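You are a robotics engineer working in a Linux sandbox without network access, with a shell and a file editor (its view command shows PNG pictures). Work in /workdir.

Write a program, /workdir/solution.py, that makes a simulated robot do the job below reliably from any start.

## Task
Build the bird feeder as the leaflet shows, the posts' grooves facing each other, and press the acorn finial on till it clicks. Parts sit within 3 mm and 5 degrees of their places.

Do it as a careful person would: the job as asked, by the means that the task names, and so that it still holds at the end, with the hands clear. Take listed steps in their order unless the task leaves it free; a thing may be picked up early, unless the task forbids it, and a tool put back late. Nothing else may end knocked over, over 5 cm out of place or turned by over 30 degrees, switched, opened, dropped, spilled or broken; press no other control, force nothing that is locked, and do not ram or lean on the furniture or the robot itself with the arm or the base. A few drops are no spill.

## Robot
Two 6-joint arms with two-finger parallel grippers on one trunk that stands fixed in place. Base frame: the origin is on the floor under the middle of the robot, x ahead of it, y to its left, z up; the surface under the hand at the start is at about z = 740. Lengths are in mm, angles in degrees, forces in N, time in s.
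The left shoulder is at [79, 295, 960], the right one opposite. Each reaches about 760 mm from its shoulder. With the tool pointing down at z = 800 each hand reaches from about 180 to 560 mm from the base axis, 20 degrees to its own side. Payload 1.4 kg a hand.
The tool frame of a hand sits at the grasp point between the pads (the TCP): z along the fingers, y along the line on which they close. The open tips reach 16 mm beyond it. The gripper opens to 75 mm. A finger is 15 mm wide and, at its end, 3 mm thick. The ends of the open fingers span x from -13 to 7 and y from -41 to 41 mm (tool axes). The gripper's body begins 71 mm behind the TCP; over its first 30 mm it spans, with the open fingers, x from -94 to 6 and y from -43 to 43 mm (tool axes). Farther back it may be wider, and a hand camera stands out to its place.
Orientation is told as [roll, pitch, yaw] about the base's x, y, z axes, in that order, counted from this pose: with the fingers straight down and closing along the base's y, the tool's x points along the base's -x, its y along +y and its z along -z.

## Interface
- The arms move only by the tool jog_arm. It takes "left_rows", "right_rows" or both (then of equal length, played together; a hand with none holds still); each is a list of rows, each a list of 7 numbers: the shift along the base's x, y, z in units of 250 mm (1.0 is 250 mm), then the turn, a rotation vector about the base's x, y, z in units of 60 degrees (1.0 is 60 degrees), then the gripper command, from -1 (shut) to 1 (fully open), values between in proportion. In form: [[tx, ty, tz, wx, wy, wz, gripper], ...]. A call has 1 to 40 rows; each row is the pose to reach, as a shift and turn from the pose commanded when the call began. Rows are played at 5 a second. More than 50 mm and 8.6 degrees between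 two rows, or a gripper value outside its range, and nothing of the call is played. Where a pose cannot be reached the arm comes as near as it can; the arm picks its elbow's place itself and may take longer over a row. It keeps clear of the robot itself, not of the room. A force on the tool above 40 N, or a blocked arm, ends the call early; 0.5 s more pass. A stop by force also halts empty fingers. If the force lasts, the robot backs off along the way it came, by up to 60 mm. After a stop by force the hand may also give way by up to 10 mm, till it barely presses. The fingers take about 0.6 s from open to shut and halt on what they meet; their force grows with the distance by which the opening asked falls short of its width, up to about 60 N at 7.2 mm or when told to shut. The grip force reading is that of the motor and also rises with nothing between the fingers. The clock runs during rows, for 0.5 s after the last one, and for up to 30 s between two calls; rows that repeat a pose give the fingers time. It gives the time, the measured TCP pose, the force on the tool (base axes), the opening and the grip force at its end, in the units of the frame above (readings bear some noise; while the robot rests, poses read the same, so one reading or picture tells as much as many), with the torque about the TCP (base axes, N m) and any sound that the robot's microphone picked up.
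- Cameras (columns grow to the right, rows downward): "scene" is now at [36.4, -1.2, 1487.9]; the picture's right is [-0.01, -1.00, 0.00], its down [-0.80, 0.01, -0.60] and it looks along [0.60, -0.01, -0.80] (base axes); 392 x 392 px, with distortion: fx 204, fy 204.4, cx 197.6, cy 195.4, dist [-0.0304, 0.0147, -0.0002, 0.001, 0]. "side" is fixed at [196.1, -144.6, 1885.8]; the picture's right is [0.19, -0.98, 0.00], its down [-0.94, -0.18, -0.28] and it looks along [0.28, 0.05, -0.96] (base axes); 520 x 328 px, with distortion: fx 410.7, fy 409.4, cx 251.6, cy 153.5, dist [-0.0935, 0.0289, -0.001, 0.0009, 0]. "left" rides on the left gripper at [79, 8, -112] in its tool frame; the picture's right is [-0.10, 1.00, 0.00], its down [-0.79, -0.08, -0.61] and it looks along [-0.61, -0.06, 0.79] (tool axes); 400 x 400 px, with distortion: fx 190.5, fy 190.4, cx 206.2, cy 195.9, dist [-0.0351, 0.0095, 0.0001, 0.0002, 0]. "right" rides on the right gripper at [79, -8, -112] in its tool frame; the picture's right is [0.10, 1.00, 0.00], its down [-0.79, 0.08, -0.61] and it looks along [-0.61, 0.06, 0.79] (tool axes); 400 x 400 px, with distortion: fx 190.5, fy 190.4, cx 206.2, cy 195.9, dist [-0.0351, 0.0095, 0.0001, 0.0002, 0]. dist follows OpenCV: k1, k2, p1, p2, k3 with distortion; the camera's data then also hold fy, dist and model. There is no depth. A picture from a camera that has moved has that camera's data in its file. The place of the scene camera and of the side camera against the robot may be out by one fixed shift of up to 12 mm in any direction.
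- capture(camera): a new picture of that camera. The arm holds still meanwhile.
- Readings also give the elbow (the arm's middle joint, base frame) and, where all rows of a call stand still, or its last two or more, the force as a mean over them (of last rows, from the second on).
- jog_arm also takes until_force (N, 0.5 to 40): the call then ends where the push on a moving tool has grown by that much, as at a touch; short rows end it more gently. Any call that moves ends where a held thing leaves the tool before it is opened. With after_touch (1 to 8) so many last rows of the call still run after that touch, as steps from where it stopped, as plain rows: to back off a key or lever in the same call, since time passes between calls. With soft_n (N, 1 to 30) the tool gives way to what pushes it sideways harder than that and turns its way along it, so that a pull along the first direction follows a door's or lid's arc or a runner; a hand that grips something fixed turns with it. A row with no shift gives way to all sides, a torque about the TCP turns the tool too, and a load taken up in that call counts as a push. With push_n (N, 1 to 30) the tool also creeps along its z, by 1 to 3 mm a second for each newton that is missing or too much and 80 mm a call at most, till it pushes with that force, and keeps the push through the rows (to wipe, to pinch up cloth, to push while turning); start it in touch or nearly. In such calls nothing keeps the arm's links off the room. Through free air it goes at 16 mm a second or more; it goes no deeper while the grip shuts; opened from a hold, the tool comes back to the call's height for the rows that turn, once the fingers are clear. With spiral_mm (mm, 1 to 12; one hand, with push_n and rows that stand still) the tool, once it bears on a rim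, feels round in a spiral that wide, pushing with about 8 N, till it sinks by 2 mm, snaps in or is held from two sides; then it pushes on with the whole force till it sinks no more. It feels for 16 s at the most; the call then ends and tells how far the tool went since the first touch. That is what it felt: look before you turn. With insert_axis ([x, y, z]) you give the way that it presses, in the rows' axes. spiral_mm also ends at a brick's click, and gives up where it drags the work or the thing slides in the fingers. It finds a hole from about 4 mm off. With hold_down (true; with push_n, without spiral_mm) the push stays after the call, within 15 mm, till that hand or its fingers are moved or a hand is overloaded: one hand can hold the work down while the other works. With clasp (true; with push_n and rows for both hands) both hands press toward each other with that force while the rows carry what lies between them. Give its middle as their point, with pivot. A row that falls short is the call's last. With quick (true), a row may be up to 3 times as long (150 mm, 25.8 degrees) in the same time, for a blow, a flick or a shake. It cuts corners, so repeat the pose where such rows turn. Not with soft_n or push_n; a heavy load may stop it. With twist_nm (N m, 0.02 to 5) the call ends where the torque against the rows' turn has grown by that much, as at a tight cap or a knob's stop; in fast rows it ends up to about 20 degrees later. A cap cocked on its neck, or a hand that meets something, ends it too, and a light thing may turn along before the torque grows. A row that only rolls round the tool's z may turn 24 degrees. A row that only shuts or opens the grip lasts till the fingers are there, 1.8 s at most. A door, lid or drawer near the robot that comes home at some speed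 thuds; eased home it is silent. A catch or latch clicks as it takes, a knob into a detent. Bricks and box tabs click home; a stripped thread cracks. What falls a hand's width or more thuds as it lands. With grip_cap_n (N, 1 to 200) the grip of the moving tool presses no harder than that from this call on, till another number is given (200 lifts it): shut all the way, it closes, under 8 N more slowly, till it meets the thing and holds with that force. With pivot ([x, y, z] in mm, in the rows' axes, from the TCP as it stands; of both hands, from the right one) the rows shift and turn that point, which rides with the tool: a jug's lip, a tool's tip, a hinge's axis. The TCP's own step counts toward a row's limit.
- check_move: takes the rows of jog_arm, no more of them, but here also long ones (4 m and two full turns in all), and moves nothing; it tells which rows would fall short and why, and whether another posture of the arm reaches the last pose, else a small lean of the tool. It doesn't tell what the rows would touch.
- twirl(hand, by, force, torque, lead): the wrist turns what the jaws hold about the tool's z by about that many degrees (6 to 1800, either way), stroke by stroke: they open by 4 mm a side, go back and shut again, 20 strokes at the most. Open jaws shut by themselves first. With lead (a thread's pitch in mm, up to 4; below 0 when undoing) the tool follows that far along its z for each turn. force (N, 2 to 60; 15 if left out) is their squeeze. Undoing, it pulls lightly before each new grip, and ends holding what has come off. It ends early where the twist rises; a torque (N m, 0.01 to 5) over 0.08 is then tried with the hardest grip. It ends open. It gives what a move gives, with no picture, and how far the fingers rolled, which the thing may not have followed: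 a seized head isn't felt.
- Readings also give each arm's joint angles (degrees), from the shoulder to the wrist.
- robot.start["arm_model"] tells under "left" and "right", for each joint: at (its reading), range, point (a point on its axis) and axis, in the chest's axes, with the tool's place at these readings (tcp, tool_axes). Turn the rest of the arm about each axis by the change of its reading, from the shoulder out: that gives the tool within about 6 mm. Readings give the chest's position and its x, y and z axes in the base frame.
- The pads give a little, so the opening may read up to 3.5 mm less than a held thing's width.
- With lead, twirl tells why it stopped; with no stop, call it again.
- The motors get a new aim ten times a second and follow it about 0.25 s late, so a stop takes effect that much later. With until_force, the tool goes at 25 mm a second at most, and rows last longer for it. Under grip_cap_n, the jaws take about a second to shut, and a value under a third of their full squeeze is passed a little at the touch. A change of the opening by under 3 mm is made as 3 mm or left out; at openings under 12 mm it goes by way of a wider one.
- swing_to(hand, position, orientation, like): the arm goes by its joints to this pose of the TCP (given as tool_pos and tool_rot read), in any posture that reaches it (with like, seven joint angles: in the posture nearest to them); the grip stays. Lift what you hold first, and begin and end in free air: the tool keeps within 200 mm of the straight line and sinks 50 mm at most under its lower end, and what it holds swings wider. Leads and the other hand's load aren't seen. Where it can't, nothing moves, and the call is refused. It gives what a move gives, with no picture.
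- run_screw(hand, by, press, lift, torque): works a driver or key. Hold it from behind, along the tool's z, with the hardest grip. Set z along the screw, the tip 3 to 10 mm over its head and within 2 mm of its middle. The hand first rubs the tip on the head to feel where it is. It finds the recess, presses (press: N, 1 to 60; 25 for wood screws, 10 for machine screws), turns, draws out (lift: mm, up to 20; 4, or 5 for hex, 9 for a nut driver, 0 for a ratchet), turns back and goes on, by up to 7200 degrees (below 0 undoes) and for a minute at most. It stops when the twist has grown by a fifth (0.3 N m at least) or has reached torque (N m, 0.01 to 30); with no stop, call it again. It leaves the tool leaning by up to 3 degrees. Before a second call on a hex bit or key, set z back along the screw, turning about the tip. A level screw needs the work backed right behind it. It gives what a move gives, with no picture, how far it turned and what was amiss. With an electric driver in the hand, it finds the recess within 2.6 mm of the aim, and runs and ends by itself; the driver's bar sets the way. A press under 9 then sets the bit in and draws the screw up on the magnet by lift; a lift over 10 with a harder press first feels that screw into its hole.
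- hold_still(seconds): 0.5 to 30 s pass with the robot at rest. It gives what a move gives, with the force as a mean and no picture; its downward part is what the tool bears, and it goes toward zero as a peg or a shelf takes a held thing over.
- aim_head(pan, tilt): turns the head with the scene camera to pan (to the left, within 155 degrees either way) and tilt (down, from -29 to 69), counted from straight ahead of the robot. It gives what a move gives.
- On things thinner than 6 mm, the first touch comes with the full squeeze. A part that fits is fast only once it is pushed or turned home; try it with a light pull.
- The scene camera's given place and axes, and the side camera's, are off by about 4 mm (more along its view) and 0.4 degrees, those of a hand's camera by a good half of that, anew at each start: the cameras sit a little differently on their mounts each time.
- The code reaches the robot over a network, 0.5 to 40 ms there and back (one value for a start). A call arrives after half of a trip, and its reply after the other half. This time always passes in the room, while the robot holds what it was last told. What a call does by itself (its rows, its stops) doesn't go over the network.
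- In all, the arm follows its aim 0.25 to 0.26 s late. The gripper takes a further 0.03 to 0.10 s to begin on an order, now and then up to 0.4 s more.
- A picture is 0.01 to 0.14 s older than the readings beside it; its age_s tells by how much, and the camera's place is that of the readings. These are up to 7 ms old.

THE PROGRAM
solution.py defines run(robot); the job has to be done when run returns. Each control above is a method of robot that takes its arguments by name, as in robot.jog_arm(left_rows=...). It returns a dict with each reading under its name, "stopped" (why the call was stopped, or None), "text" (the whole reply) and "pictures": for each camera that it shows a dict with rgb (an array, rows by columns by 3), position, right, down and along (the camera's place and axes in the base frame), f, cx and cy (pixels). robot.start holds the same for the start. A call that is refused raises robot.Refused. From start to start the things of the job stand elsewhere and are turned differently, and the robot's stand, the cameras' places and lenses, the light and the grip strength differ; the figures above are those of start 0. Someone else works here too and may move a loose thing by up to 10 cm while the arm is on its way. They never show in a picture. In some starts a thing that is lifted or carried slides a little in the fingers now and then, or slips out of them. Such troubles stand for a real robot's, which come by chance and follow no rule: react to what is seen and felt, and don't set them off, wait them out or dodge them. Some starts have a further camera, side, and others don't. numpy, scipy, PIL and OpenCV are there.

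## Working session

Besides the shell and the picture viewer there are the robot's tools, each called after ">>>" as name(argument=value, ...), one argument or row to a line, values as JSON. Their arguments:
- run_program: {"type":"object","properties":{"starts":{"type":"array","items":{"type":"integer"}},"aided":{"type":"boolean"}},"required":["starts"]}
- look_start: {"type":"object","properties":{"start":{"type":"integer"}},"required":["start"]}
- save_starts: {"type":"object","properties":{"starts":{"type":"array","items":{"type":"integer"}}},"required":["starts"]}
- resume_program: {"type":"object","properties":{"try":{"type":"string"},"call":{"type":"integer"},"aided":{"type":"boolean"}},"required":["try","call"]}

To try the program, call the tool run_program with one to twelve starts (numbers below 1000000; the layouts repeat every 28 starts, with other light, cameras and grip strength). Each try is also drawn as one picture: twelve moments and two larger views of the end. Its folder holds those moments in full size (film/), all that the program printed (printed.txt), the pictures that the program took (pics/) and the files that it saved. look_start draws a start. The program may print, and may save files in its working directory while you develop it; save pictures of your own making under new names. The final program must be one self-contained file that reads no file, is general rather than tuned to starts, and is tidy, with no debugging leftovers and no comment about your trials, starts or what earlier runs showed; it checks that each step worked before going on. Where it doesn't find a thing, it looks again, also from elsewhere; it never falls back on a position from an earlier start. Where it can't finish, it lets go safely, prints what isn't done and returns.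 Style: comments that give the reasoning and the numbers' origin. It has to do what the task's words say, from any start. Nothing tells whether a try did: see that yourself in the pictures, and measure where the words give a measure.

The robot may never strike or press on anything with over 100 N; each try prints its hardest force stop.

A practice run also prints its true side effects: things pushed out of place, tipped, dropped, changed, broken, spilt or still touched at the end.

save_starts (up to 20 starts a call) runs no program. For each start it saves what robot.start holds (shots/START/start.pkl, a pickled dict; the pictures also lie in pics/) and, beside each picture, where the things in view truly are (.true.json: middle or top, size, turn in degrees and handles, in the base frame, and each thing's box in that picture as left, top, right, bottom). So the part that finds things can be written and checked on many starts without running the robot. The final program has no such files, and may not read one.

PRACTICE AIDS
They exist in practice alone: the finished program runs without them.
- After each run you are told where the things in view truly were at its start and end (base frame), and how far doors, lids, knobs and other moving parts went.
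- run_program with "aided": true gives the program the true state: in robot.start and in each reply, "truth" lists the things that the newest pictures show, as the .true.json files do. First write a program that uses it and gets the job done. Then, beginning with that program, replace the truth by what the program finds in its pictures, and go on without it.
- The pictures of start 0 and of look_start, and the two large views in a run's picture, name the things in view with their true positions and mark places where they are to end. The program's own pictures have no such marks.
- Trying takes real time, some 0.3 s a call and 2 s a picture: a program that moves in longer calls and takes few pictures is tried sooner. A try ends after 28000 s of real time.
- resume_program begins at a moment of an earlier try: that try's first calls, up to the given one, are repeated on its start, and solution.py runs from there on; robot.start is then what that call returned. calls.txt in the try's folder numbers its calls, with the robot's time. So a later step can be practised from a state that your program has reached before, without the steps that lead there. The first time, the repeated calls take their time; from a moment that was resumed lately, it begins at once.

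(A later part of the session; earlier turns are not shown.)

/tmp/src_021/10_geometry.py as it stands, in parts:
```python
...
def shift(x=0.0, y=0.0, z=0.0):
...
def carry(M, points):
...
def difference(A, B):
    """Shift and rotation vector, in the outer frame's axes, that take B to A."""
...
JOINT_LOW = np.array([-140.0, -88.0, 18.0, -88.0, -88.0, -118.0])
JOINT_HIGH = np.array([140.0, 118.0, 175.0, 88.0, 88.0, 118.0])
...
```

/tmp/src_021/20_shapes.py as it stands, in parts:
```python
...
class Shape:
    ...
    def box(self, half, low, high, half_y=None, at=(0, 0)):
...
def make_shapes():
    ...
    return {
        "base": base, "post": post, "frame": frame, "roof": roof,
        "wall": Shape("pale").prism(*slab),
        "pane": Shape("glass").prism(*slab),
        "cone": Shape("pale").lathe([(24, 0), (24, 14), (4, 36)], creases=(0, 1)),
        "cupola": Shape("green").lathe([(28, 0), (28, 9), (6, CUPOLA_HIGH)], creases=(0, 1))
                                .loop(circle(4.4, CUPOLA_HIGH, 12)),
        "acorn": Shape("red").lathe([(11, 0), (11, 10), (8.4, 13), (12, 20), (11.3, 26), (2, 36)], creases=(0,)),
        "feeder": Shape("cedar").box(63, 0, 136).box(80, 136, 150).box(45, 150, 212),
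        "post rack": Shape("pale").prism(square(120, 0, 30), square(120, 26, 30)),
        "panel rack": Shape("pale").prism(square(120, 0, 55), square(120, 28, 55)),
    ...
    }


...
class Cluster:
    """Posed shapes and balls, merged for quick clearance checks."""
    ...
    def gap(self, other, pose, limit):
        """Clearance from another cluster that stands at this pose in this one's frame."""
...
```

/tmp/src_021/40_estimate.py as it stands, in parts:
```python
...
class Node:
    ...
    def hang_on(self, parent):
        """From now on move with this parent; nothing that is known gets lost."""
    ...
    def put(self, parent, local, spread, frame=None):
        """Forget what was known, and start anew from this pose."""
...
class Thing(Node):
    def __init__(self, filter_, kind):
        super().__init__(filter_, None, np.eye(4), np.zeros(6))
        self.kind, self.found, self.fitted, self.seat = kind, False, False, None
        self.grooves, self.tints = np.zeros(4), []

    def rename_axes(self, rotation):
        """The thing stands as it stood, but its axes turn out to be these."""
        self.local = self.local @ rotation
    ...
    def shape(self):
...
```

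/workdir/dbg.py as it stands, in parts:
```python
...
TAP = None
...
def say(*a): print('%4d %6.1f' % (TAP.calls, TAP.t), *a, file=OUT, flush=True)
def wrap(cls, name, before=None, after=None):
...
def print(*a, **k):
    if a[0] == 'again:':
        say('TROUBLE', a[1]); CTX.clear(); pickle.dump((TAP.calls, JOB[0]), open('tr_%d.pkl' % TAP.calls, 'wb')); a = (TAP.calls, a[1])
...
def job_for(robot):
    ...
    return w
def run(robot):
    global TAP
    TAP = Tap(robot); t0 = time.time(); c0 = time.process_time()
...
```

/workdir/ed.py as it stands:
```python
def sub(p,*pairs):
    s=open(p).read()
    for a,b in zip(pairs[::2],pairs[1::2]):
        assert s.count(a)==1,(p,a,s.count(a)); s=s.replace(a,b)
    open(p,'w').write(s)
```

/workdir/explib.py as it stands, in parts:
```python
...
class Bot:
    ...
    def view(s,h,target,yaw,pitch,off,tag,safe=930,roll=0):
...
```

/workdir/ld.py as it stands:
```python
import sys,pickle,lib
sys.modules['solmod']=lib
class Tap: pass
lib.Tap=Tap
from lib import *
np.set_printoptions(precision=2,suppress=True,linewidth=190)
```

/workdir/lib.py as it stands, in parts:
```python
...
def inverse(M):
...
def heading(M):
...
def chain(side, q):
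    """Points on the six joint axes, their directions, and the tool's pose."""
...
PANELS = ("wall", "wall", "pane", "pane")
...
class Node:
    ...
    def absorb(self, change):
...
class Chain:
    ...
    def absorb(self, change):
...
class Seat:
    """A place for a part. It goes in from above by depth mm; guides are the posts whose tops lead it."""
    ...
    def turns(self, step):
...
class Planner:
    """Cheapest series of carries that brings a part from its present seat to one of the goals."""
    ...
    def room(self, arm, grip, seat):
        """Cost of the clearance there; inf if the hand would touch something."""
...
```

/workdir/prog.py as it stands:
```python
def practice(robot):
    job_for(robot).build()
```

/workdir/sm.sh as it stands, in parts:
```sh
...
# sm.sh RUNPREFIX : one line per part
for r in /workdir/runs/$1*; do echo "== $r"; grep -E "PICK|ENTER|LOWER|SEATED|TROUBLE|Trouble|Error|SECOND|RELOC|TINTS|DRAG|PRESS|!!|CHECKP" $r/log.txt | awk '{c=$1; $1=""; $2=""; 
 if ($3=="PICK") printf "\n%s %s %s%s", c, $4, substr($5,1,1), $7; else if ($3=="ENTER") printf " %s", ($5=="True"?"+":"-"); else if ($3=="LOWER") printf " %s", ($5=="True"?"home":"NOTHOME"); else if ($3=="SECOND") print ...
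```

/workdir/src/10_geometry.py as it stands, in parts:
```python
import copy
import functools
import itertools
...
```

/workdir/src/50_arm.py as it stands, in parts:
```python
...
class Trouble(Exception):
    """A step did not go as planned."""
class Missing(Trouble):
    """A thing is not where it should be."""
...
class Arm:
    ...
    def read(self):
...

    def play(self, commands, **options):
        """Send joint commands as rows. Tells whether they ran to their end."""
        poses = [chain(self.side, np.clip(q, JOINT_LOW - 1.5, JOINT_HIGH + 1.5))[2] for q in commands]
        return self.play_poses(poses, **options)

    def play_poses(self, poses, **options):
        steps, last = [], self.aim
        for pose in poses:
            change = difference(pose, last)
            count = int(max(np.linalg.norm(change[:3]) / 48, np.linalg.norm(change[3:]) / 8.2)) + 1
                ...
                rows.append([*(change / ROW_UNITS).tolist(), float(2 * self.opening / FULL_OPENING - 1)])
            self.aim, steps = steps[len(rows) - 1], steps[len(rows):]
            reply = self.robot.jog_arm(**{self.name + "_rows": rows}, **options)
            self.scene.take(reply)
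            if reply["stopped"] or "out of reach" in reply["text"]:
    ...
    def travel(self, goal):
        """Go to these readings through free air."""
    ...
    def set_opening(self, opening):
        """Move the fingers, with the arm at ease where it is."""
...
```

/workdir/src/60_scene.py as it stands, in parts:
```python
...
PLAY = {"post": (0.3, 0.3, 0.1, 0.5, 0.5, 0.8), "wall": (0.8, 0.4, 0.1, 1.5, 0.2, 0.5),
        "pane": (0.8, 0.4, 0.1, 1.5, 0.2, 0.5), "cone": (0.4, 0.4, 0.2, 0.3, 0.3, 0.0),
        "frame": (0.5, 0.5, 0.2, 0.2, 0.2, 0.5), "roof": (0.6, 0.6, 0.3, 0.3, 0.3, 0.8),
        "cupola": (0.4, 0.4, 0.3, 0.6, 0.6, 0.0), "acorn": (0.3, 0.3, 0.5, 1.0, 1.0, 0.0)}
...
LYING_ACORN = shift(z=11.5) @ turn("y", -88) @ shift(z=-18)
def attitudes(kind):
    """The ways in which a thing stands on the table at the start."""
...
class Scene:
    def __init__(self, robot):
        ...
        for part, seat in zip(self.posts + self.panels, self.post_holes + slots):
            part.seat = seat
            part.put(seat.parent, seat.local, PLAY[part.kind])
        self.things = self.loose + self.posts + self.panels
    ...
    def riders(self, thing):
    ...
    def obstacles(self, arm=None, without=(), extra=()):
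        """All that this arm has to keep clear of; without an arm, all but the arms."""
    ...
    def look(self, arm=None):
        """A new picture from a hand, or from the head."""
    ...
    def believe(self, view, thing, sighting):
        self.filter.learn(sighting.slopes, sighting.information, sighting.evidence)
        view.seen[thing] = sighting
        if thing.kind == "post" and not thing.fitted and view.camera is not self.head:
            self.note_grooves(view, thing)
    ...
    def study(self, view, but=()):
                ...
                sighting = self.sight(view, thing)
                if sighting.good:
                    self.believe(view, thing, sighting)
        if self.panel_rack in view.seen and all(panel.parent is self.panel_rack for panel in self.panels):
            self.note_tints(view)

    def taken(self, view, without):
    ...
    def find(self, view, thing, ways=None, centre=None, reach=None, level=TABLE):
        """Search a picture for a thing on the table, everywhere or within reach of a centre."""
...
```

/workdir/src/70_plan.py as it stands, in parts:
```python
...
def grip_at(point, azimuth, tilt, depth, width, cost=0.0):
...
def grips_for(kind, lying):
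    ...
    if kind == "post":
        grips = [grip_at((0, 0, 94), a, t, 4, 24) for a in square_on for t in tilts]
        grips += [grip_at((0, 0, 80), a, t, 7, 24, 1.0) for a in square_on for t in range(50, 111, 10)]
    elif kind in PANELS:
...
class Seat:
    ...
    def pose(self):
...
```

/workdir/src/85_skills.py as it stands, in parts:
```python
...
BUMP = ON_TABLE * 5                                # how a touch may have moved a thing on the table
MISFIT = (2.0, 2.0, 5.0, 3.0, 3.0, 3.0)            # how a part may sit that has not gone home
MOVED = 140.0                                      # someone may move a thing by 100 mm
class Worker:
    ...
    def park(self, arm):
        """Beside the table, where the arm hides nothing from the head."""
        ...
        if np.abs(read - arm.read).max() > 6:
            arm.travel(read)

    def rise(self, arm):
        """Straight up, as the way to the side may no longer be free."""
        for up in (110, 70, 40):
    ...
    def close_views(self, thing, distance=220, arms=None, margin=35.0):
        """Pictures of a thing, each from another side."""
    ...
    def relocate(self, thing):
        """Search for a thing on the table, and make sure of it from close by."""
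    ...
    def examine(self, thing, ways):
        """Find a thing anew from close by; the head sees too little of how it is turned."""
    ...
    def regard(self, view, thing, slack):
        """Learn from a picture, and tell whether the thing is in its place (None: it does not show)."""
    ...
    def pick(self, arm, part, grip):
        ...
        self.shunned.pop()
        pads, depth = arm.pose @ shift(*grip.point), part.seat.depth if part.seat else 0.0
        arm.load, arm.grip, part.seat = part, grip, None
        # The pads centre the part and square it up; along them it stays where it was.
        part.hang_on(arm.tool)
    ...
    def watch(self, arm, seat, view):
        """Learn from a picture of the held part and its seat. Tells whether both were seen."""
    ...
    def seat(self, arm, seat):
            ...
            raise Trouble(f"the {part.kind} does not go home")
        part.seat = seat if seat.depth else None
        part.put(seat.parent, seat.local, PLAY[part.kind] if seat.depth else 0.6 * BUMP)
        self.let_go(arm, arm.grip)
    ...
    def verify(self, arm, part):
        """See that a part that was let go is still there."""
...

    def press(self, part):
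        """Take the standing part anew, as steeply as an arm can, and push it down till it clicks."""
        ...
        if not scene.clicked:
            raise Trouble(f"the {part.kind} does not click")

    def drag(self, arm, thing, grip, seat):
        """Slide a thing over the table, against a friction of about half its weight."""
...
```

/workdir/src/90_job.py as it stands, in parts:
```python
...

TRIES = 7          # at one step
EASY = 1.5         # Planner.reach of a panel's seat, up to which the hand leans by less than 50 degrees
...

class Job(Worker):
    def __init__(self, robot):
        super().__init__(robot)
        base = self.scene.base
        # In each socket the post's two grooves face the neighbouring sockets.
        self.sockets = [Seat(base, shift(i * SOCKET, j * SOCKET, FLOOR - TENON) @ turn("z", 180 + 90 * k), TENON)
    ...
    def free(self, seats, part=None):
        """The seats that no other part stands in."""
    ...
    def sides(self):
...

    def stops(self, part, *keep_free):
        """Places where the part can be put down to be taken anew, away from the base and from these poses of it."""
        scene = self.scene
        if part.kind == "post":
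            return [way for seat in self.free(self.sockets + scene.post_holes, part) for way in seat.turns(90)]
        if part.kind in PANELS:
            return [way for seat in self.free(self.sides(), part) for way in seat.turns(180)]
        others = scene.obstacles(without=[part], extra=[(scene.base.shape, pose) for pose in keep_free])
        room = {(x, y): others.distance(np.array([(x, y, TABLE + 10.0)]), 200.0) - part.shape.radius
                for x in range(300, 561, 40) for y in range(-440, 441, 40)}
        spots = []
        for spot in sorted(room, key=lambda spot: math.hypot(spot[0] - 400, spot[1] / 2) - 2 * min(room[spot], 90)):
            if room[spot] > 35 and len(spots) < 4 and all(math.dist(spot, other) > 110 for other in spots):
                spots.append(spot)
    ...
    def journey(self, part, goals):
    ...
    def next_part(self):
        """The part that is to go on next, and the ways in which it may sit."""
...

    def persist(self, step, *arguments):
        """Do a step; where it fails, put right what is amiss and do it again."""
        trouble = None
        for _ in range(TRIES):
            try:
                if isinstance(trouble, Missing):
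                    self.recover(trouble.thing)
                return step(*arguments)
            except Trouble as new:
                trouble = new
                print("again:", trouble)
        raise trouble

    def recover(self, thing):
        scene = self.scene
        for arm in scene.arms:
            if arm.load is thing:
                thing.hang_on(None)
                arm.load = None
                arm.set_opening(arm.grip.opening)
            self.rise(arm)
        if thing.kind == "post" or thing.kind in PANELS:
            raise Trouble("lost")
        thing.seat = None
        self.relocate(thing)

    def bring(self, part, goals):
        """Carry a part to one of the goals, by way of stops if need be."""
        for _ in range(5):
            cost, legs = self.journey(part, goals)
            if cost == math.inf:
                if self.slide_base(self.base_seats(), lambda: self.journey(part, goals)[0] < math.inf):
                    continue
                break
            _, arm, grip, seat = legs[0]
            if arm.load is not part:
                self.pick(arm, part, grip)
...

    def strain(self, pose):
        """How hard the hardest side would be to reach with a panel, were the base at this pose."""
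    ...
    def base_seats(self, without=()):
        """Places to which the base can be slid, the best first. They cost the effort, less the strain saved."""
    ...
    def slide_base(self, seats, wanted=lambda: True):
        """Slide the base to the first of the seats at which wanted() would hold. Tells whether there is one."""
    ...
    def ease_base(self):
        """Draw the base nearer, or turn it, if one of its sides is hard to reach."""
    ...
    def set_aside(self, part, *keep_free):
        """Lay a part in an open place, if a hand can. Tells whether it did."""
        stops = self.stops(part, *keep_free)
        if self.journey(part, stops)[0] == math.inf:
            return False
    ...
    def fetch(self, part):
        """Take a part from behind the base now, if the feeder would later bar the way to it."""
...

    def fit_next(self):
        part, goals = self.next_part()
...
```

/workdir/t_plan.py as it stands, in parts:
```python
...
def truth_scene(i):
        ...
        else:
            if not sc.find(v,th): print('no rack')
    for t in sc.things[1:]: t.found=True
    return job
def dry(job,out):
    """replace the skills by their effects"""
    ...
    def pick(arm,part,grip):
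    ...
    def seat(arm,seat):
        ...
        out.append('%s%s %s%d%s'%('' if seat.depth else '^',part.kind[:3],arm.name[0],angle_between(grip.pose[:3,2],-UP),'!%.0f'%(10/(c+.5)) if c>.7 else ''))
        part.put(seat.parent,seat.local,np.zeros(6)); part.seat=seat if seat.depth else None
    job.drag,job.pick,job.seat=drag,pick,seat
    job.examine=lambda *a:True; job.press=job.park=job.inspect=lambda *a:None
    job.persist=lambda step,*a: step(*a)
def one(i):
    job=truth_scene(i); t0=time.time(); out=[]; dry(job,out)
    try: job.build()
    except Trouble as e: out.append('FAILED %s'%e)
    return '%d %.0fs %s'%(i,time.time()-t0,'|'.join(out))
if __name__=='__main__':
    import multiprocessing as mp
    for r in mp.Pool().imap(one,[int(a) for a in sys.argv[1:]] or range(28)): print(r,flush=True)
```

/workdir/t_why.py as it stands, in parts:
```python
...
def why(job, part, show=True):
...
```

```bash
cd /workdir && cat > t_x.py <<'E'
from t_plan import *
from t_why import why
job=truth_scene(27); sc=job.scene
for p in sc.posts: print(p.middle); why(job,p)
E
python3 t_x.py | cut -c1-120; ./sm.sh 019_start27 | head -12 | cut -c1-120
```

```text
[728.64 205.88 813.51]
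11
('left', 50, -15, 24, array([ 9.5, 20. , 20. , 20. ]), np.float64(1.5))
('left', 55, -15, 24, array([ 9.5 , 20.  , 20.  , 18.28]), np.float64(1.2))
('left', 60, -15, 24, array([ 9.5 , 20.  , 20.  , 16.29]), np.float64(1.3))
('left', 50, -15, 24, array([ 6.81, 20.  , 20.  , 16.  ]), np.float64(1.3))
('left', 65, -15, 24, array([ 9.5 , 20.  , 20.  , 14.64]), np.float64(1.4))
('left', 60, -15, 24, array([ 7.67, 20.  , 20.  , 13.98]), np.float64(1.3))
('left', 75, -15, 24, array([ 9.5 , 20.  , 20.  , 13.41]), np.float64(1.8))
('left', 70, -15, 24, array([ 9.5 , 20.  , 20.  , 12.59]), np.float64(1.6))
[712.9  147.98 813.51]
11
('left', 50, -15, 24, array([ 9.5 , 13.73, 20.  , 18.67]), np.float64(1.2))
('left', 50, -15, 24, array([ 6.81, 11.95, 20.  , 16.  ]), np.float64(1.1))
('left', 55, -15, 24, array([ 9.5 , 13.01, 20.  , 11.64]), np.float64(1.2))
('left', 75, -15, 24, array([ 9.5 , 12.19, 20.  , -1.22]), np.float64(1.8))
('left', 70, -15, 24, array([ 7.28,  7.36, 12.39, -1.22]), np.float64(1.6))
('left', 70, -15, 24, array([ 9.5 , 14.58, 14.58, -1.22]), np.float64(1.6))
('left', 65, -15, 24, array([ 9.5 , 13.09, 14.9 , -1.22]), np.float64(1.4))
('left', 60, -15, 24, array([ 9.5 , 12.57, 15.37, -1.22]), np.float64(1.2))
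[697.15  90.08 813.5 ]
11
('left', 50, -15, 24, array([-0.71, -0.71, 20.  , 18.67]), np.float64(1.2))
('left', 60, -15, 24, array([-4.54, -4.54,  0.12, -1.93]), np.float64(1.2))
('left', 60, -15, 24, array([-7.61, -7.61, 10.66, -1.87]), np.float64(1.3))
('left', 65, -15, 24, array([-8.68, -8.68, -1.57, -1.93]), np.float64(1.4))
('left', 70, -15, 24, array([-8.98, -8.98, -7.57, -1.58]), np.float64(1.6))
('left', 55, -15, 24, array([-9.38, -9.38, 20.  , 11.18]), np.float64(1.2))
('left', 50, -15, 24, array([-9.38, -9.38, 20.  , 15.62]), np.float64(1.1))
('left', 70, -15, 24, array([ -9.89,  -9.89, -11.51,  -1.83]), np.float64(1.6))
[681.41  32.19 813.5 ]
15
('right', 80, 75, 24, array([10.76, 10.76, 20.  ,  9.71]), np.float64(4.6))
('left', 50, -15, 24, array([ 6.24,  6.24, 20.  , 18.67]), np.float64(1.6))
('left', 55, -15, 24, array([ 6.24,  6.24, 20.  , 11.1 ]), np.float64(1.2))
('left', 50, -15, 24, array([ 6.2 ,  6.2 , 20.  , 15.62]), np.float64(1.3))
('left', 70, -15, 24, array([ 8.35,  8.35,  8.04, -1.74]), np.float64(1.6))
('left', 70, -15, 24, array([ 6.57,  6.57,  6.23, -1.87]), np.float64(1.6))
('left', 75, -15, 24, array([ 7.29,  7.29,  8.13, -1.99]), np.float64(1.8))
('left', 60, -15, 24, array([ 6.24,  6.24, 10.66, -4.89]), np.float64(1.3))
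== /workdir/runs/019_start27
 ck12
12 cone r10 - + home [ 0.3 -0.5 0.1] [-0. 0. 0.] ck37
39 post l50 + home [-0.2 0. 0. ] [ 0.2 -0. -0.4]
61 post r15 + home [-0.2 -0. 0. ] [ 0.1 -0.1 0.1] ck84
84 post l45 + home [-0.4 1. 0.5] [0.8 0.3 1.1] ck107
107 post l45 + home [-0. 0.1 0.1] [-0.3 -0.1 0. ]
126 post r0 + home [ 0. -0. -0.] [-0.1 -0. 0.4] ck148
148 post l45 + home [-0.2 0. 0. ] [-0.4 0. 0.4] ck169
169 wall l55
    171  TROUBLE the wall is not where it was
    172  TROUBLE lost
```

```bash
cd /workdir && python3 - <<'E'
from ed import sub
sub('src/70_plan.py',
'''        grips = [grip_at((0, 0, 94), a, t, 4, 24) for a in square_on for t in tilts]
''','''        grips = [grip_at((0, 0, z), a, t, depth, 24, cost) for a in square_on for t in tilts
                 for z, depth, cost in ((94, 4, 0.0), (106, 7, 0.8))]
''')
sub('t_plan.py',
'''            if not sc.find(v,th): print('no rack')
''','''            if not sc.find(v,th): print('no rack')
            P=np.array([t['centre'] for t in T if t['name']=='grooved post'])
            if th.kind=='post rack' and len(P)==4: th.local[:2,3]=P.mean(0)[:2]
''',
'''def one(i):
    job=truth_scene(i); t0=time.time(); out=[]; dry(job,out)
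''','''def one(i):
    job=truth_scene(i%28); t0=time.time(); out=[]; dry(job,out); rng=np.random.default_rng(i)
    for arm in job.scene.arms if i>=28 else ():
        home=arm.pose[:3,3].copy(); arm.chain.absorb(np.r_[rng.normal(0,[1,1,1,2,2,2]),np.zeros(9)]); arm.chain.absorb(np.r_[np.zeros(12),home-arm.pose[:3,3]+rng.normal(0,3,3)])
''',
'''[int(a) for a in sys.argv[1:]] or range(28)''','''[int(a) for a in sys.argv[1:]] or range(28,84)''')
E
./build.sh dbg.py prog.py; (time python3 t_plan.py > /tmp/plan.txt) 2>&1 | grep real; grep -E "FAILED|!" /tmp/plan.txt | sed -E 's/\|(pos|wal|pan|con|fra|roo|cup) [lr][0-9]+\|/|/g; s/\|(pos|wal|pan|con|fra|roo|cup) [lr][0-9]+\|/|/g'| cut -c1-200; wc -l /tmp/plan.txt
```

```text
real	4m44.017s
30 4s con r9|pos l9|pan l19|cup r19|aco l67!8
36 19s con r19|DRAG r19 -25,0,14 1.6>1.1|pos r4|wal r29|fra r19|roo r70!6|^aco r102|aco r63
38 3s con l19|pos l19|pan l9|aco r78!7
49 5s con r9|pos l25|wal l39!8|roo r25|aco r63
50 18s con r29|^aco r88|^cup r9|DRAG r19 -120,-30,29 3.9>1.0|pos r4|wal r19|fra r14|aco r78!5
52 4s con r29|pos l29|wal l45!8|fra r14|aco r57
55 6s con r9|pos r0|wal l54!7|fra r14|^aco r121|aco r63
58 5s con r19|pos l19|wal l19|roo r25|aco l47!5
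64 18s con r19|DRAG r19 -25,0,14 1.6>1.1|pos r4|wal r29|fra r19|roo r70!6|^aco r102|aco r63
66 3s con r19|pos l19|pan l14|aco r78!7
69 3s con r19|pos l14|pan l14|cup l9!8|aco l73
70 8s con l50|DRAG r14 0,0,45 1.7>1.1|pos r4|wal r29|fra r19|aco r88!7
75 4s con l19|pos l19|wal l19|roo r25|aco r67!6
83 13s con r9|DRAG r14 -25,0,15 1.6>1.0|pos l54!7|pos l50|wal r45!8|pan l45!8|cup r50|^aco r121|aco r67
56 /tmp/plan.txt
```

```bash
cd /workdir && python3 - <<'E'
from ed import sub
sub('src/40_estimate.py',
'''        self.kind, self.found, self.fitted, self.seat = kind, False, False, None
        self.grooves, self.tints = np.zeros(4), []
''','''        self.kind, self.found, self.fitted, self.seat = kind, False, False, None
        self.haunts = []    # the seats that it came from or was bound for: it may drop into them
        self.missed = 0     # pictures in a row that should have shown it, and did not
        self.grooves, self.tints = np.zeros(4), []
''')
sub('src/50_arm.py',
'''            self.aim, steps = steps[len(rows) - 1], steps[len(rows):]
            reply = self.robot.jog_arm(**{self.name + "_rows": rows}, **options)
''','''            try:
                reply = self.robot.jog_arm(**{self.name + "_rows": rows})
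            except self.robot.Refused as refusal:
                raise Trouble(f"a move was refused ({refusal})") from refusal
            self.aim, steps = steps[len(rows) - 1], steps[len(rows):]
''',
'''    def play(self, commands, **options):
        """Send joint commands as rows. Tells whether they ran to their end."""
        poses = [chain(self.side, np.clip(q, JOINT_LOW - 1.5, JOINT_HIGH + 1.5))[2] for q in commands]
        return self.play_poses(poses, **options)

    def play_poses(self, poses, **options):
        steps, last = [], self.aim
        for pose in poses:
''','''    def play(self, commands):
        """Send joint commands as rows. Tells whether they ran to their end."""
        steps, last = [], self.aim
        for command in commands:
            pose = chain(self.side, np.clip(command, JOINT_LOW - 1.5, JOINT_HIGH + 1.5))[2]
''')
sub('src/60_scene.py',
'''        view.seen[thing] = sighting
        if thing.kind''','''        view.seen[thing], thing.missed = sighting, 0
        if thing.kind''',
'''                if sighting.good:
                    self.believe(view, thing, sighting)
        if self.panel_rack''','''                if sighting.good:
                    self.believe(view, thing, sighting)
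                elif sighting.expected > 150 and sighting.edge_share < 0.35 and sighting.colour_share < 0.5:
                    thing.missed += 1
        if self.panel_rack''')
sub('src/85_skills.py',
'''        pads, depth = arm.pose @ shift(*grip.point), part.seat.depth if part.seat else 0.0
''','''        pads, depth = arm.pose @ shift(*grip.point), part.seat.depth if part.seat else 0.0
        part.haunts = [Seat(part.parent, part.local, depth)] if depth else []
''',
'''        arm.travel(read)
        seen = self.watch(arm, seat, scene.look(arm))
''','''        arm.travel(read)
        part.haunts = [seat] * bool(seat.depth) + part.haunts[-1:]
        seen = self.watch(arm, seat, scene.look(arm))
''',
'''        part.seat = seat if seat.depth else None
''','''        part.seat = seat
''',
'''    def press(self, part):''','''    def sits_in(self, part, seat):
        """Look whether a part is in this seat, or nearly."""
        part.put(seat.parent, seat.local, PLAY[part.kind])
        part.seat = seat
        return any(self.regard(view, part, 2 * MISFIT) for view in itertools.islice(self.close_views(part), 2))

    def recover(self, thing):
        """Find a thing that is not where it should be."""
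        for arm in self.scene.arms:
            if arm.load is thing:
                thing.hang_on(None)
                arm.load = None
                arm.set_opening(arm.grip.opening)
            self.rise(arm)
        last = thing.pose
        if not any(self.sits_in(thing, seat) for seat in thing.haunts or [thing.seat] * bool(thing.seat and thing.seat.depth)):
            if thing.haunts or thing.seat:
                thing.put(None, last, np.zeros(6))
            thing.seat = None
            if thing.kind == "post" or thing.kind in PANELS:
                raise Trouble("lost")
            self.relocate(thing)

    def press(self, part):''',
'''MISFIT = (2.0, 2.0, 5.0, 3.0, 3.0, 3.0)            #''','''MISFIT = np.array([2.0, 2.0, 5.0, 3.0, 3.0, 3.0])  #''',
'''            raise Trouble(f"the {part.kind} does not click")
''','''            raise Trouble(f"the {part.kind} does not click")
        self.verify(arm, part)
''')
s=open('src/90_job.py').read()
a=s.index('    def persist(self'); b=s.index('    def strain(self')
s=s[:a]+'''    def persist(self, step, *arguments):
        """Do a step; where it fails, put right what is amiss and do it again."""
        scene, missing, failure = self.scene, [], None
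        for _ in range(TRIES):
            try:
                missing += [thing for thing in scene.loose if thing.missed > 1 and not thing.fitted and thing not in missing]
                while missing:
                    self.recover(missing[-1])
                    missing.pop().missed = 0
                return step(*arguments)
            except Trouble as trouble:
                print("Trying again, as", trouble)
                failure = trouble
                if isinstance(trouble, Missing) and trouble.thing not in missing:
                    missing.append(trouble.thing)
        raise failure

    def bring(self, part, goals):
        """Carry a part to one of the goals, by way of stops if need be, and anew if it sits badly there."""
        arrivals = 0
        for _ in range(8):
            if part.seat in goals:
                arrivals += 1
                if not part.seat.depth or part.kind == "acorn" or misfit(part) < 1 or arrivals == 3:
                    return
            cost, legs = self.journey(part, goals)
            if cost < math.inf:
                _, arm, grip, seat = legs[0]
                if arm.load is not part:
                    self.pick(arm, part, grip)
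                self.seat(arm, seat)
            elif not self.slide_base(self.base_seats(), lambda: self.journey(part, goals)[0] < math.inf):
                break
        raise Trouble(f"no hand can bring the {part.kind} to its place")

'''+s[b:]
a=s.index('    def fit_next(self):')
s=s[:a]+'''    def prepare(self):
        """Bring all that is still needed within reach, before the feeder grows."""
        scene = self.scene
        if not all(panel.fitted for panel in scene.panels):
            self.ease_base()
        if self.prepared is None and not self.examine(scene.acorn, attitudes("acorn")):
            raise Missing(scene.acorn)
        self.prepared = scene.base.middle
        for part in (scene.acorn, scene.cupola, scene.frame):
            if not part.fitted:
                self.fetch(part)
        self.prepared = scene.base.middle

    def fit_next(self):
        part, goals = self.next_part()
        self.scene.clicked = False
        self.persist(self.bring, part, goals)
        part.fitted = True

    def build(self):
        scene = self.scene
        if not scene.base.found:
            self.persist(self.survey)
        while not scene.acorn.fitted:
            if scene.cone.fitted and (self.prepared is None or math.dist(self.prepared, scene.base.middle) > 25):
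                self.persist(self.prepare)
            self.fit_next()
        self.persist(self.press, scene.acorn)

    def undone(self):
        scene = self.scene
        parts = [scene.cone, *scene.posts, *scene.panels, scene.frame, scene.roof, scene.cupola, scene.acorn]
        return [part.kind for part in parts if not part.fitted] + ["the acorn's click"] * (not scene.clicked)

    def put_down(self, arm):
        """Leave what the hand holds in any safe place: where it came from, or on the table."""
        part = arm.load
        for seats in (self.stops(part), part.haunts, self.table_stops(part)):
            with contextlib.suppress(Trouble):
                seat = arm.load and Planner(self.scene, part).carry(None, seats)[3]
                if seat:
                    self.seat(arm, seat)

    def withdraw(self):
        for arm in self.scene.arms:
            if arm.load:
                self.put_down(arm)
            with contextlib.suppress(Trouble):
                self.park(arm)


def run(robot):
    job = Job(robot)
    try:
        job.build()
        print("The feeder is built, and the acorn has clicked.")
    except Trouble as trouble:
        print(f"Giving up, as {trouble}. Not done:", ", ".join(job.undone()))
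    finally:
        job.withdraw()
'''
open('src/90_job.py','w').write(s)
sub('src/90_job.py',
'''class Job(Worker):
    def __init__(self, robot):
        super().__init__(robot)
        base = self.scene.base
''','''def misfit(part):
    """How far a part is from its seat, as a share of the 3 mm and 5 degrees that the task allows."""
    middle = shift(*part.shape.centre)
    off = difference(part.local @ middle, part.seat.local @ middle)
    return max(np.linalg.norm(off[:3]) / 3, np.linalg.norm(off[3:]) / 5)


class Job(Worker):
    def __init__(self, robot):
        super().__init__(robot)
        base = self.scene.base
        self.prepared = None    # where the base stood when all was last found within reach
''',
'''    def stops(self, part, *keep_free):
        """Places where the part can be put down to be taken anew, away from the base and from these poses of it."""
        scene = self.scene
        if part.kind == "post":
            return [way for seat in self.free(self.sockets + scene.post_holes, part) for way in seat.turns(90)]
        if part.kind in PANELS:
            return [way for seat in self.free(self.sides(), part) for way in seat.turns(180)]
        others''','''    def stops(self, part):
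        """Places where the part can be put down to be taken anew."""
        if part.kind == "post":
            return [way for seat in self.free(self.sockets + self.scene.post_holes, part) for way in seat.turns(90)]
        if part.kind in PANELS:
            return [way for seat in self.free(self.sides(), part) for way in seat.turns(180)]
        return self.table_stops(part)

    def table_stops(self, part, *keep_free):
        """Open places on the table, also away from the base at these poses."""
        scene = self.scene
        others''',
'''        stops = self.stops(part, *keep_free)
''','''        stops = self.table_stops(part, *keep_free)
''',
'''TRIES = 7          # at one step''','''TRIES = 9          # at one step''')
sub('src/10_geometry.py','import copy\n','import contextlib\nimport copy\n')
sub('dbg.py',"""    if a[0] == 'again:':""","""    if a[0] == 'Trying again, as':""",
"""def run(robot):
    global TAP""","""wrap(Worker, 'recover', before=lambda w, t: say('RECOVER', t.kind, t.missed))
wrap(Worker, 'sits_in', after=lambda r, w, t, s: say('RECOVER sits', t.kind, r, s.pose[:3, 3]))
wrap(Worker, 'verify', after=lambda r, w, arm, t: t.seat and t.seat.depth and say('  misfit %.2f' % misfit(t), 'RECOVER' * (misfit(t) > 0.8)))
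real_run = run
def run(robot):
    global TAP""")
open('prog.py','w').write('''def practice(robot):
    job = job_for(robot)
    globals()['Job'], real = (lambda robot: job), Job
    try: real_run(robot)
    finally: globals()['Job'] = real
''')
E
sed -i 's/RELOC|TINTS/RELOC|RECOV|TINTS/' sm.sh; sed -i 's/job.press=job.park=job.inspect=/job.press=job.park=/' t_plan.py; ./build.sh dbg.py prog.py; python3 t_plan.py 22 27 | cut -c1-250
```

```text
22 33s con r19|^aco r88|^aco r88|^aco r88|^aco r88|^aco r88|^aco r88|^aco r88|^aco r88|FAILED no hand can bring the acorn to its place
27 34s con r9|DRAG r14 -25,0,15 1.5>1.0|pos l50|pos r19|pos l50|pos r0|pos l45|pos l50|wal r54|wal l50|pan l39|pan l34|fra r14|roo r29|cup r50|FAILED no hand can bring the acorn to its place
```

```bash
cd /workdir && sed -i 's/part.seat=seat if seat.depth else None/part.seat=seat/' t_plan.py && cat > t_x.py <<'E'
from t_plan import *
from t_why import why
job=truth_scene(27); sc=job.scene; out=[]; dry(job,out); job.fit_next(); job.ease_base(); print(out, sc.base.middle, sc.acorn.middle); why(job,sc.acorn)
S=job.base_seats(); print(len(S)); print([(difference(s.pose,sc.base.pose)[[0,1,5]].round(),round(s.cost,1)) for s in S[:12]])
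sc.base.local=shift(-200)@sc.base.local; why(job,sc.acorn)
E
python3 t_x.py | cut -c1-420; python3 t_plan.py 22 | cut -c1-250; grep -l acorn shots/27/pics/*.true.json | head -1
```

```text
['con r9', 'DRAG r14 -25,0,15 1.5>1.0'] [465. -89. 758.] [ 717.  -121.   751.5]
8
('right', 50, 27, 38, array([ 2.46, 16.68, 20.  , 20.  ]), np.float64(1.3))
('right', 55, 27, 38, array([ 2.54,  2.99, 20.  , 20.  ]), np.float64(1.2))
('right', 55, 42, 35, array([ 2.54,  2.99, 20.  , 20.  ]), np.float64(1.5))
('right', 50, 12, 38, array([-6.71, -6.71,  8.42, 13.26]), np.float64(1.2))
('right', 55, 12, 38, array([-9.43, -9.43, -4.69, -3.05]), np.float64(1.2))
('right', 50, -3, 36, array([-10.39, -10.39,   8.43,  13.22]), np.float64(1.3))
('right', 55, -18, 38, array([-10.63, -10.63,  -4.77,  -2.57]), np.float64(1.6))
('right', 55, -3, 36, array([-10.63, -10.63,  -4.17,   4.8 ]), np.float64(1.3))
74
[(array([-25.,   0.,   0.]), np.float64(0.3)), (array([-50.,   0.,   0.]), np.float64(0.6)), (array([-50., -30.,   0.]), np.float64(0.6)), (array([ 0.,  0., 15.]), np.float64(0.7)), (array([-25.,  30., -15.]), np.float64(0.7)), (array([-25.,  30.,  15.]), np.float64(0.8)), (array([-50.,  30.,   0.]), np.float64(0.8)), (array([-50.,   0.,  15.]), np.float64(0.8)), (array([-25.,   0., -15.]), np.float64(0.8)), (array([
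8
('right', 50, 12, 38, array([ 2.46, 16.68, 20.  , 20.  ]), np.float64(1.2))
('right', 50, -3, 36, array([ 2.46, 16.68, 20.  , 20.  ]), np.float64(1.3))
('right', 50, 27, 38, array([ 2.46, 16.68, 20.  , 20.  ]), np.float64(1.3))
('right', 55, 27, 38, array([ 2.54,  2.99, 20.  , 20.  ]), np.float64(1.2))
('right', 55, -18, 38, array([ 2.54,  2.99, 20.  , 20.  ]), np.float64(1.6))
('right', 55, -3, 36, array([ 2.54,  2.99, 20.  , 20.  ]), np.float64(1.3))
('right', 55, 12, 38, array([ 2.54,  2.99, 20.  , 20.  ]), np.float64(1.2))
('right', 55, 42, 35, array([ 2.54,  2.99, 20.  , 20.  ]), np.float64(1.5))
22 28s con r19|^aco r88|^cup r9|DRAG r14 -120,-30,29 3.8>1.0|pos l19|pos r14|pos l25|pos r4|pos l25|pos l19|wal l29|wal r14|wal l45|pan l34|pan l29|fra r14|roo r34|cup l39|^aco r88|aco r63
shots/27/pics/000_left.true.json
```

```bash
cd /workdir && cat > t_x.py <<'E'
from t_plan import *
from t_why import why
job=truth_scene(27); sc=job.scene; out=[]; dry(job,out); job.fit_next(); job.prepare()
while not sc.cupola.fitted: job.fit_next()
why(job,sc.acorn); p=Planner(sc,sc.acorn); S=job.stops(sc.acorn); part,goals=job.next_part()
for s in S:
    a=p.carry(p.origin,[s]); b=p.carry(s,goals)
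    if a[1] or b[1]: print(s.pose[:2,3], round(heading(s.pose@inverse(LYING_ACORN))), round(a[0],1), round(b[0],1))
print({tuple(s.pose[:2,3].round()) for s in S})
E
python3 t_x.py | cut -c1-220
```

```text
8
('right', 55, 42, 35, array([ 2.54,  2.99, 20.  , 20.  ]), np.float64(1.5))
('right', 50, 27, 38, array([ 2.46, -0.3 , 19.17, 14.87]), np.float64(1.3))
('right', 55, 27, 38, array([-8.95, -8.95, 12.16,  9.2 ]), np.float64(1.2))
('right', 50, -3, 36, array([-13.33, -13.33,  -5.29, -11.86]), np.float64(1.3))
('right', 50, 12, 38, array([-13.38, -13.38,  -5.29,  -0.37]), np.float64(1.2))
('right', 55, 12, 38, array([-23.55, -23.55, -11.52, -13.31]), np.float64(1.2))
('right', 55, -3, 36, array([-27.07, -27.07, -15.12, -19.56]), np.float64(1.3))
('right', 55, -18, 38, array([-30.02, -30.02, -17.63, -23.39]), np.float64(1.6))
[357.99  80.  ] 0 inf 3.7
[355.58  88.99] 30 inf 2.1
[348.99  95.58] 60 inf 2.2
[340.    97.99] 90 inf 3.9
[331.01  95.58] 120 inf 3.7
[324.42  88.99] 150 inf 3.9
[322.01  80.  ] 180 inf 2.8
[324.42  71.01] -150 inf 2.3
[331.01  64.42] -120 inf 2.3
[340.    62.01] -90 inf 2.8
[348.99  64.42] -60 inf 3.1
[355.58  71.01] -30 inf 2.1
[ 317.99 -200.  ] 0 inf 3.5
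[ 308.99 -184.42] 60 inf 3.2
[ 300.   -182.01] 90 inf 2.0
[ 291.01 -184.42] 120 inf 1.9
[ 284.42 -191.01] 150 inf 3.1
[ 284.42 -208.99] -150 inf 4.0
[ 300.   -217.99] -90 inf 2.9
[ 308.99 -215.58] -60 inf 2.2
[ 315.58 -208.99] -30 inf 4.8
[317.99 200.  ] 0 inf 3.5
[315.58 208.99] 30 inf 4.6
[308.99 215.58] 60 inf 2.1
[300.   217.99] 90 inf 1.8
[291.01 215.58] 120 inf 1.9
[284.42 208.99] 150 inf 2.2
[282.01 200.  ] 180 inf 2.2
[284.42 191.01] -150 inf 2.2
[291.01 184.42] -120 inf 2.2
[300.   182.01] -90 inf 1.9
[308.99 184.42] -60 inf 3.4
[ 357.99 -320.  ] 0 inf 3.9
[ 355.58 -311.01] 30 inf 3.7
[ 348.99 -304.42] 60 inf 2.1
[ 340.   -302.01] 90 inf 1.9
[ 331.01 -304.42] 120 inf 2.0
[ 324.42 -311.01] 150 inf 2.1
[ 322.01 -320.  ] 180 inf 2.2
[ 324.42 -328.99] -150 inf 2.4
[ 331.01 -335.58] -120 inf 2.7
[ 340.   -337.99] -90 inf 2.2
[ 348.99 -335.58] -60 inf 2.2
[ 355.58 -328.99] -30 inf 3.7
{(np.float64(340.0), np.float64(62.0)), (np.float64(309.0), np.float64(184.0)), (np.float64(300.0), np.float64(218.0)), (np.float64(282.0), np.float64(200.0)), (np.float64(340.0), np.float64(-338.0)), (np.float64(309.0),
```

```bash
cd /workdir && python3 - <<'E'
from ed import sub
sub('src/20_shapes.py','''        "feeder": Shape("cedar").box(63, 0, 136).box(80, 136, 150).box(45, 150, 212),
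''','''        # The whole, as it will stand, with 12 mm to spare.
        "feeder": Shape("cedar").box(75, 0, 120).box(92, 120, 160).box(55, 160, 230),
''')
sub('src/90_job.py','''for x in range(300, 561, 40) for y in range(-440, 441, 40)}''','''for x in range(300, 621, 40) for y in range(-440, 441, 40)}''',
'''math.hypot(spot[0] - 400, spot[1] / 2) - 2 * min(room[spot], 90)):
            if room[spot] > 35 and len(spots) < 4 and''','''math.hypot(spot[0] - 420, spot[1] / 2) - 2 * min(room[spot], 90)):
            if room[spot] > 35 and len(spots) < 7 and''')
E
cat >> t_plan.py <<'E'
E
python3 - <<'E'
from ed import sub
sub('/workdir/t_plan.py','''    try: job.build()
''','''    if i>=1000:
        sc=job.scene; kind=['acorn','cupola','frame','roof','base','acorn','cone','base'][rng.integers(8)]; th=getattr(sc,kind); pick=job.pick; when=[rng.integers(0,8) if kind=='base' else 0]
        def moved(arm,part,grip):
            if part is th or kind=='base':
                when[0]-=1
                if when[0]==-1:
                    others=sc.obstacles(without=[th,*sc.riders(th)])
                    for _ in range(200):
                        a=rng.uniform(0,6.3); d=rng.uniform(60,100)*np.array([np.cos(a),np.sin(a)]); pose=shift(*d)@th.pose
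                        if others.gap(Cluster([(th.shape,np.eye(4))]),pose,20)>12 and 230+th.shape.radius*.8<(th.middle[0]+d[0])<700 and min(math.dist(th.middle[:2]+d,(79,s*295)) for s in (1,-1))<max(620,min(math.dist(th.middle[:2],(79,s*295)) for s in (1,-1))):
                            th.local=pose; out.append('MOVED %s %s'%(kind,th.middle[:2].round())); raise Trouble('moved')
            pick(arm,part,grip)
        def persist(step,*a):
            try: return step(*a)
            except Trouble as e:
                if str(e)!='moved': raise
                return step(*a)
        job.pick,job.persist=moved,persist
    try: job.build()
''')
E
./build.sh dbg.py prog.py; python3 t_plan.py 27 | cut -c1-250; (nohup python3 t_plan.py $(seq 1000 1167) > /tmp/plan2.txt 2>&1 &)
```

```text
27 10s con r9|DRAG r14 -25,0,15 1.5>1.0|^aco r111|pos l50|pos r19|pos l50|pos r0|pos l45|pos l50|wal r54|wal l50|pan l39|pan l34|fra r14|roo r29|cup r50|aco l63
```

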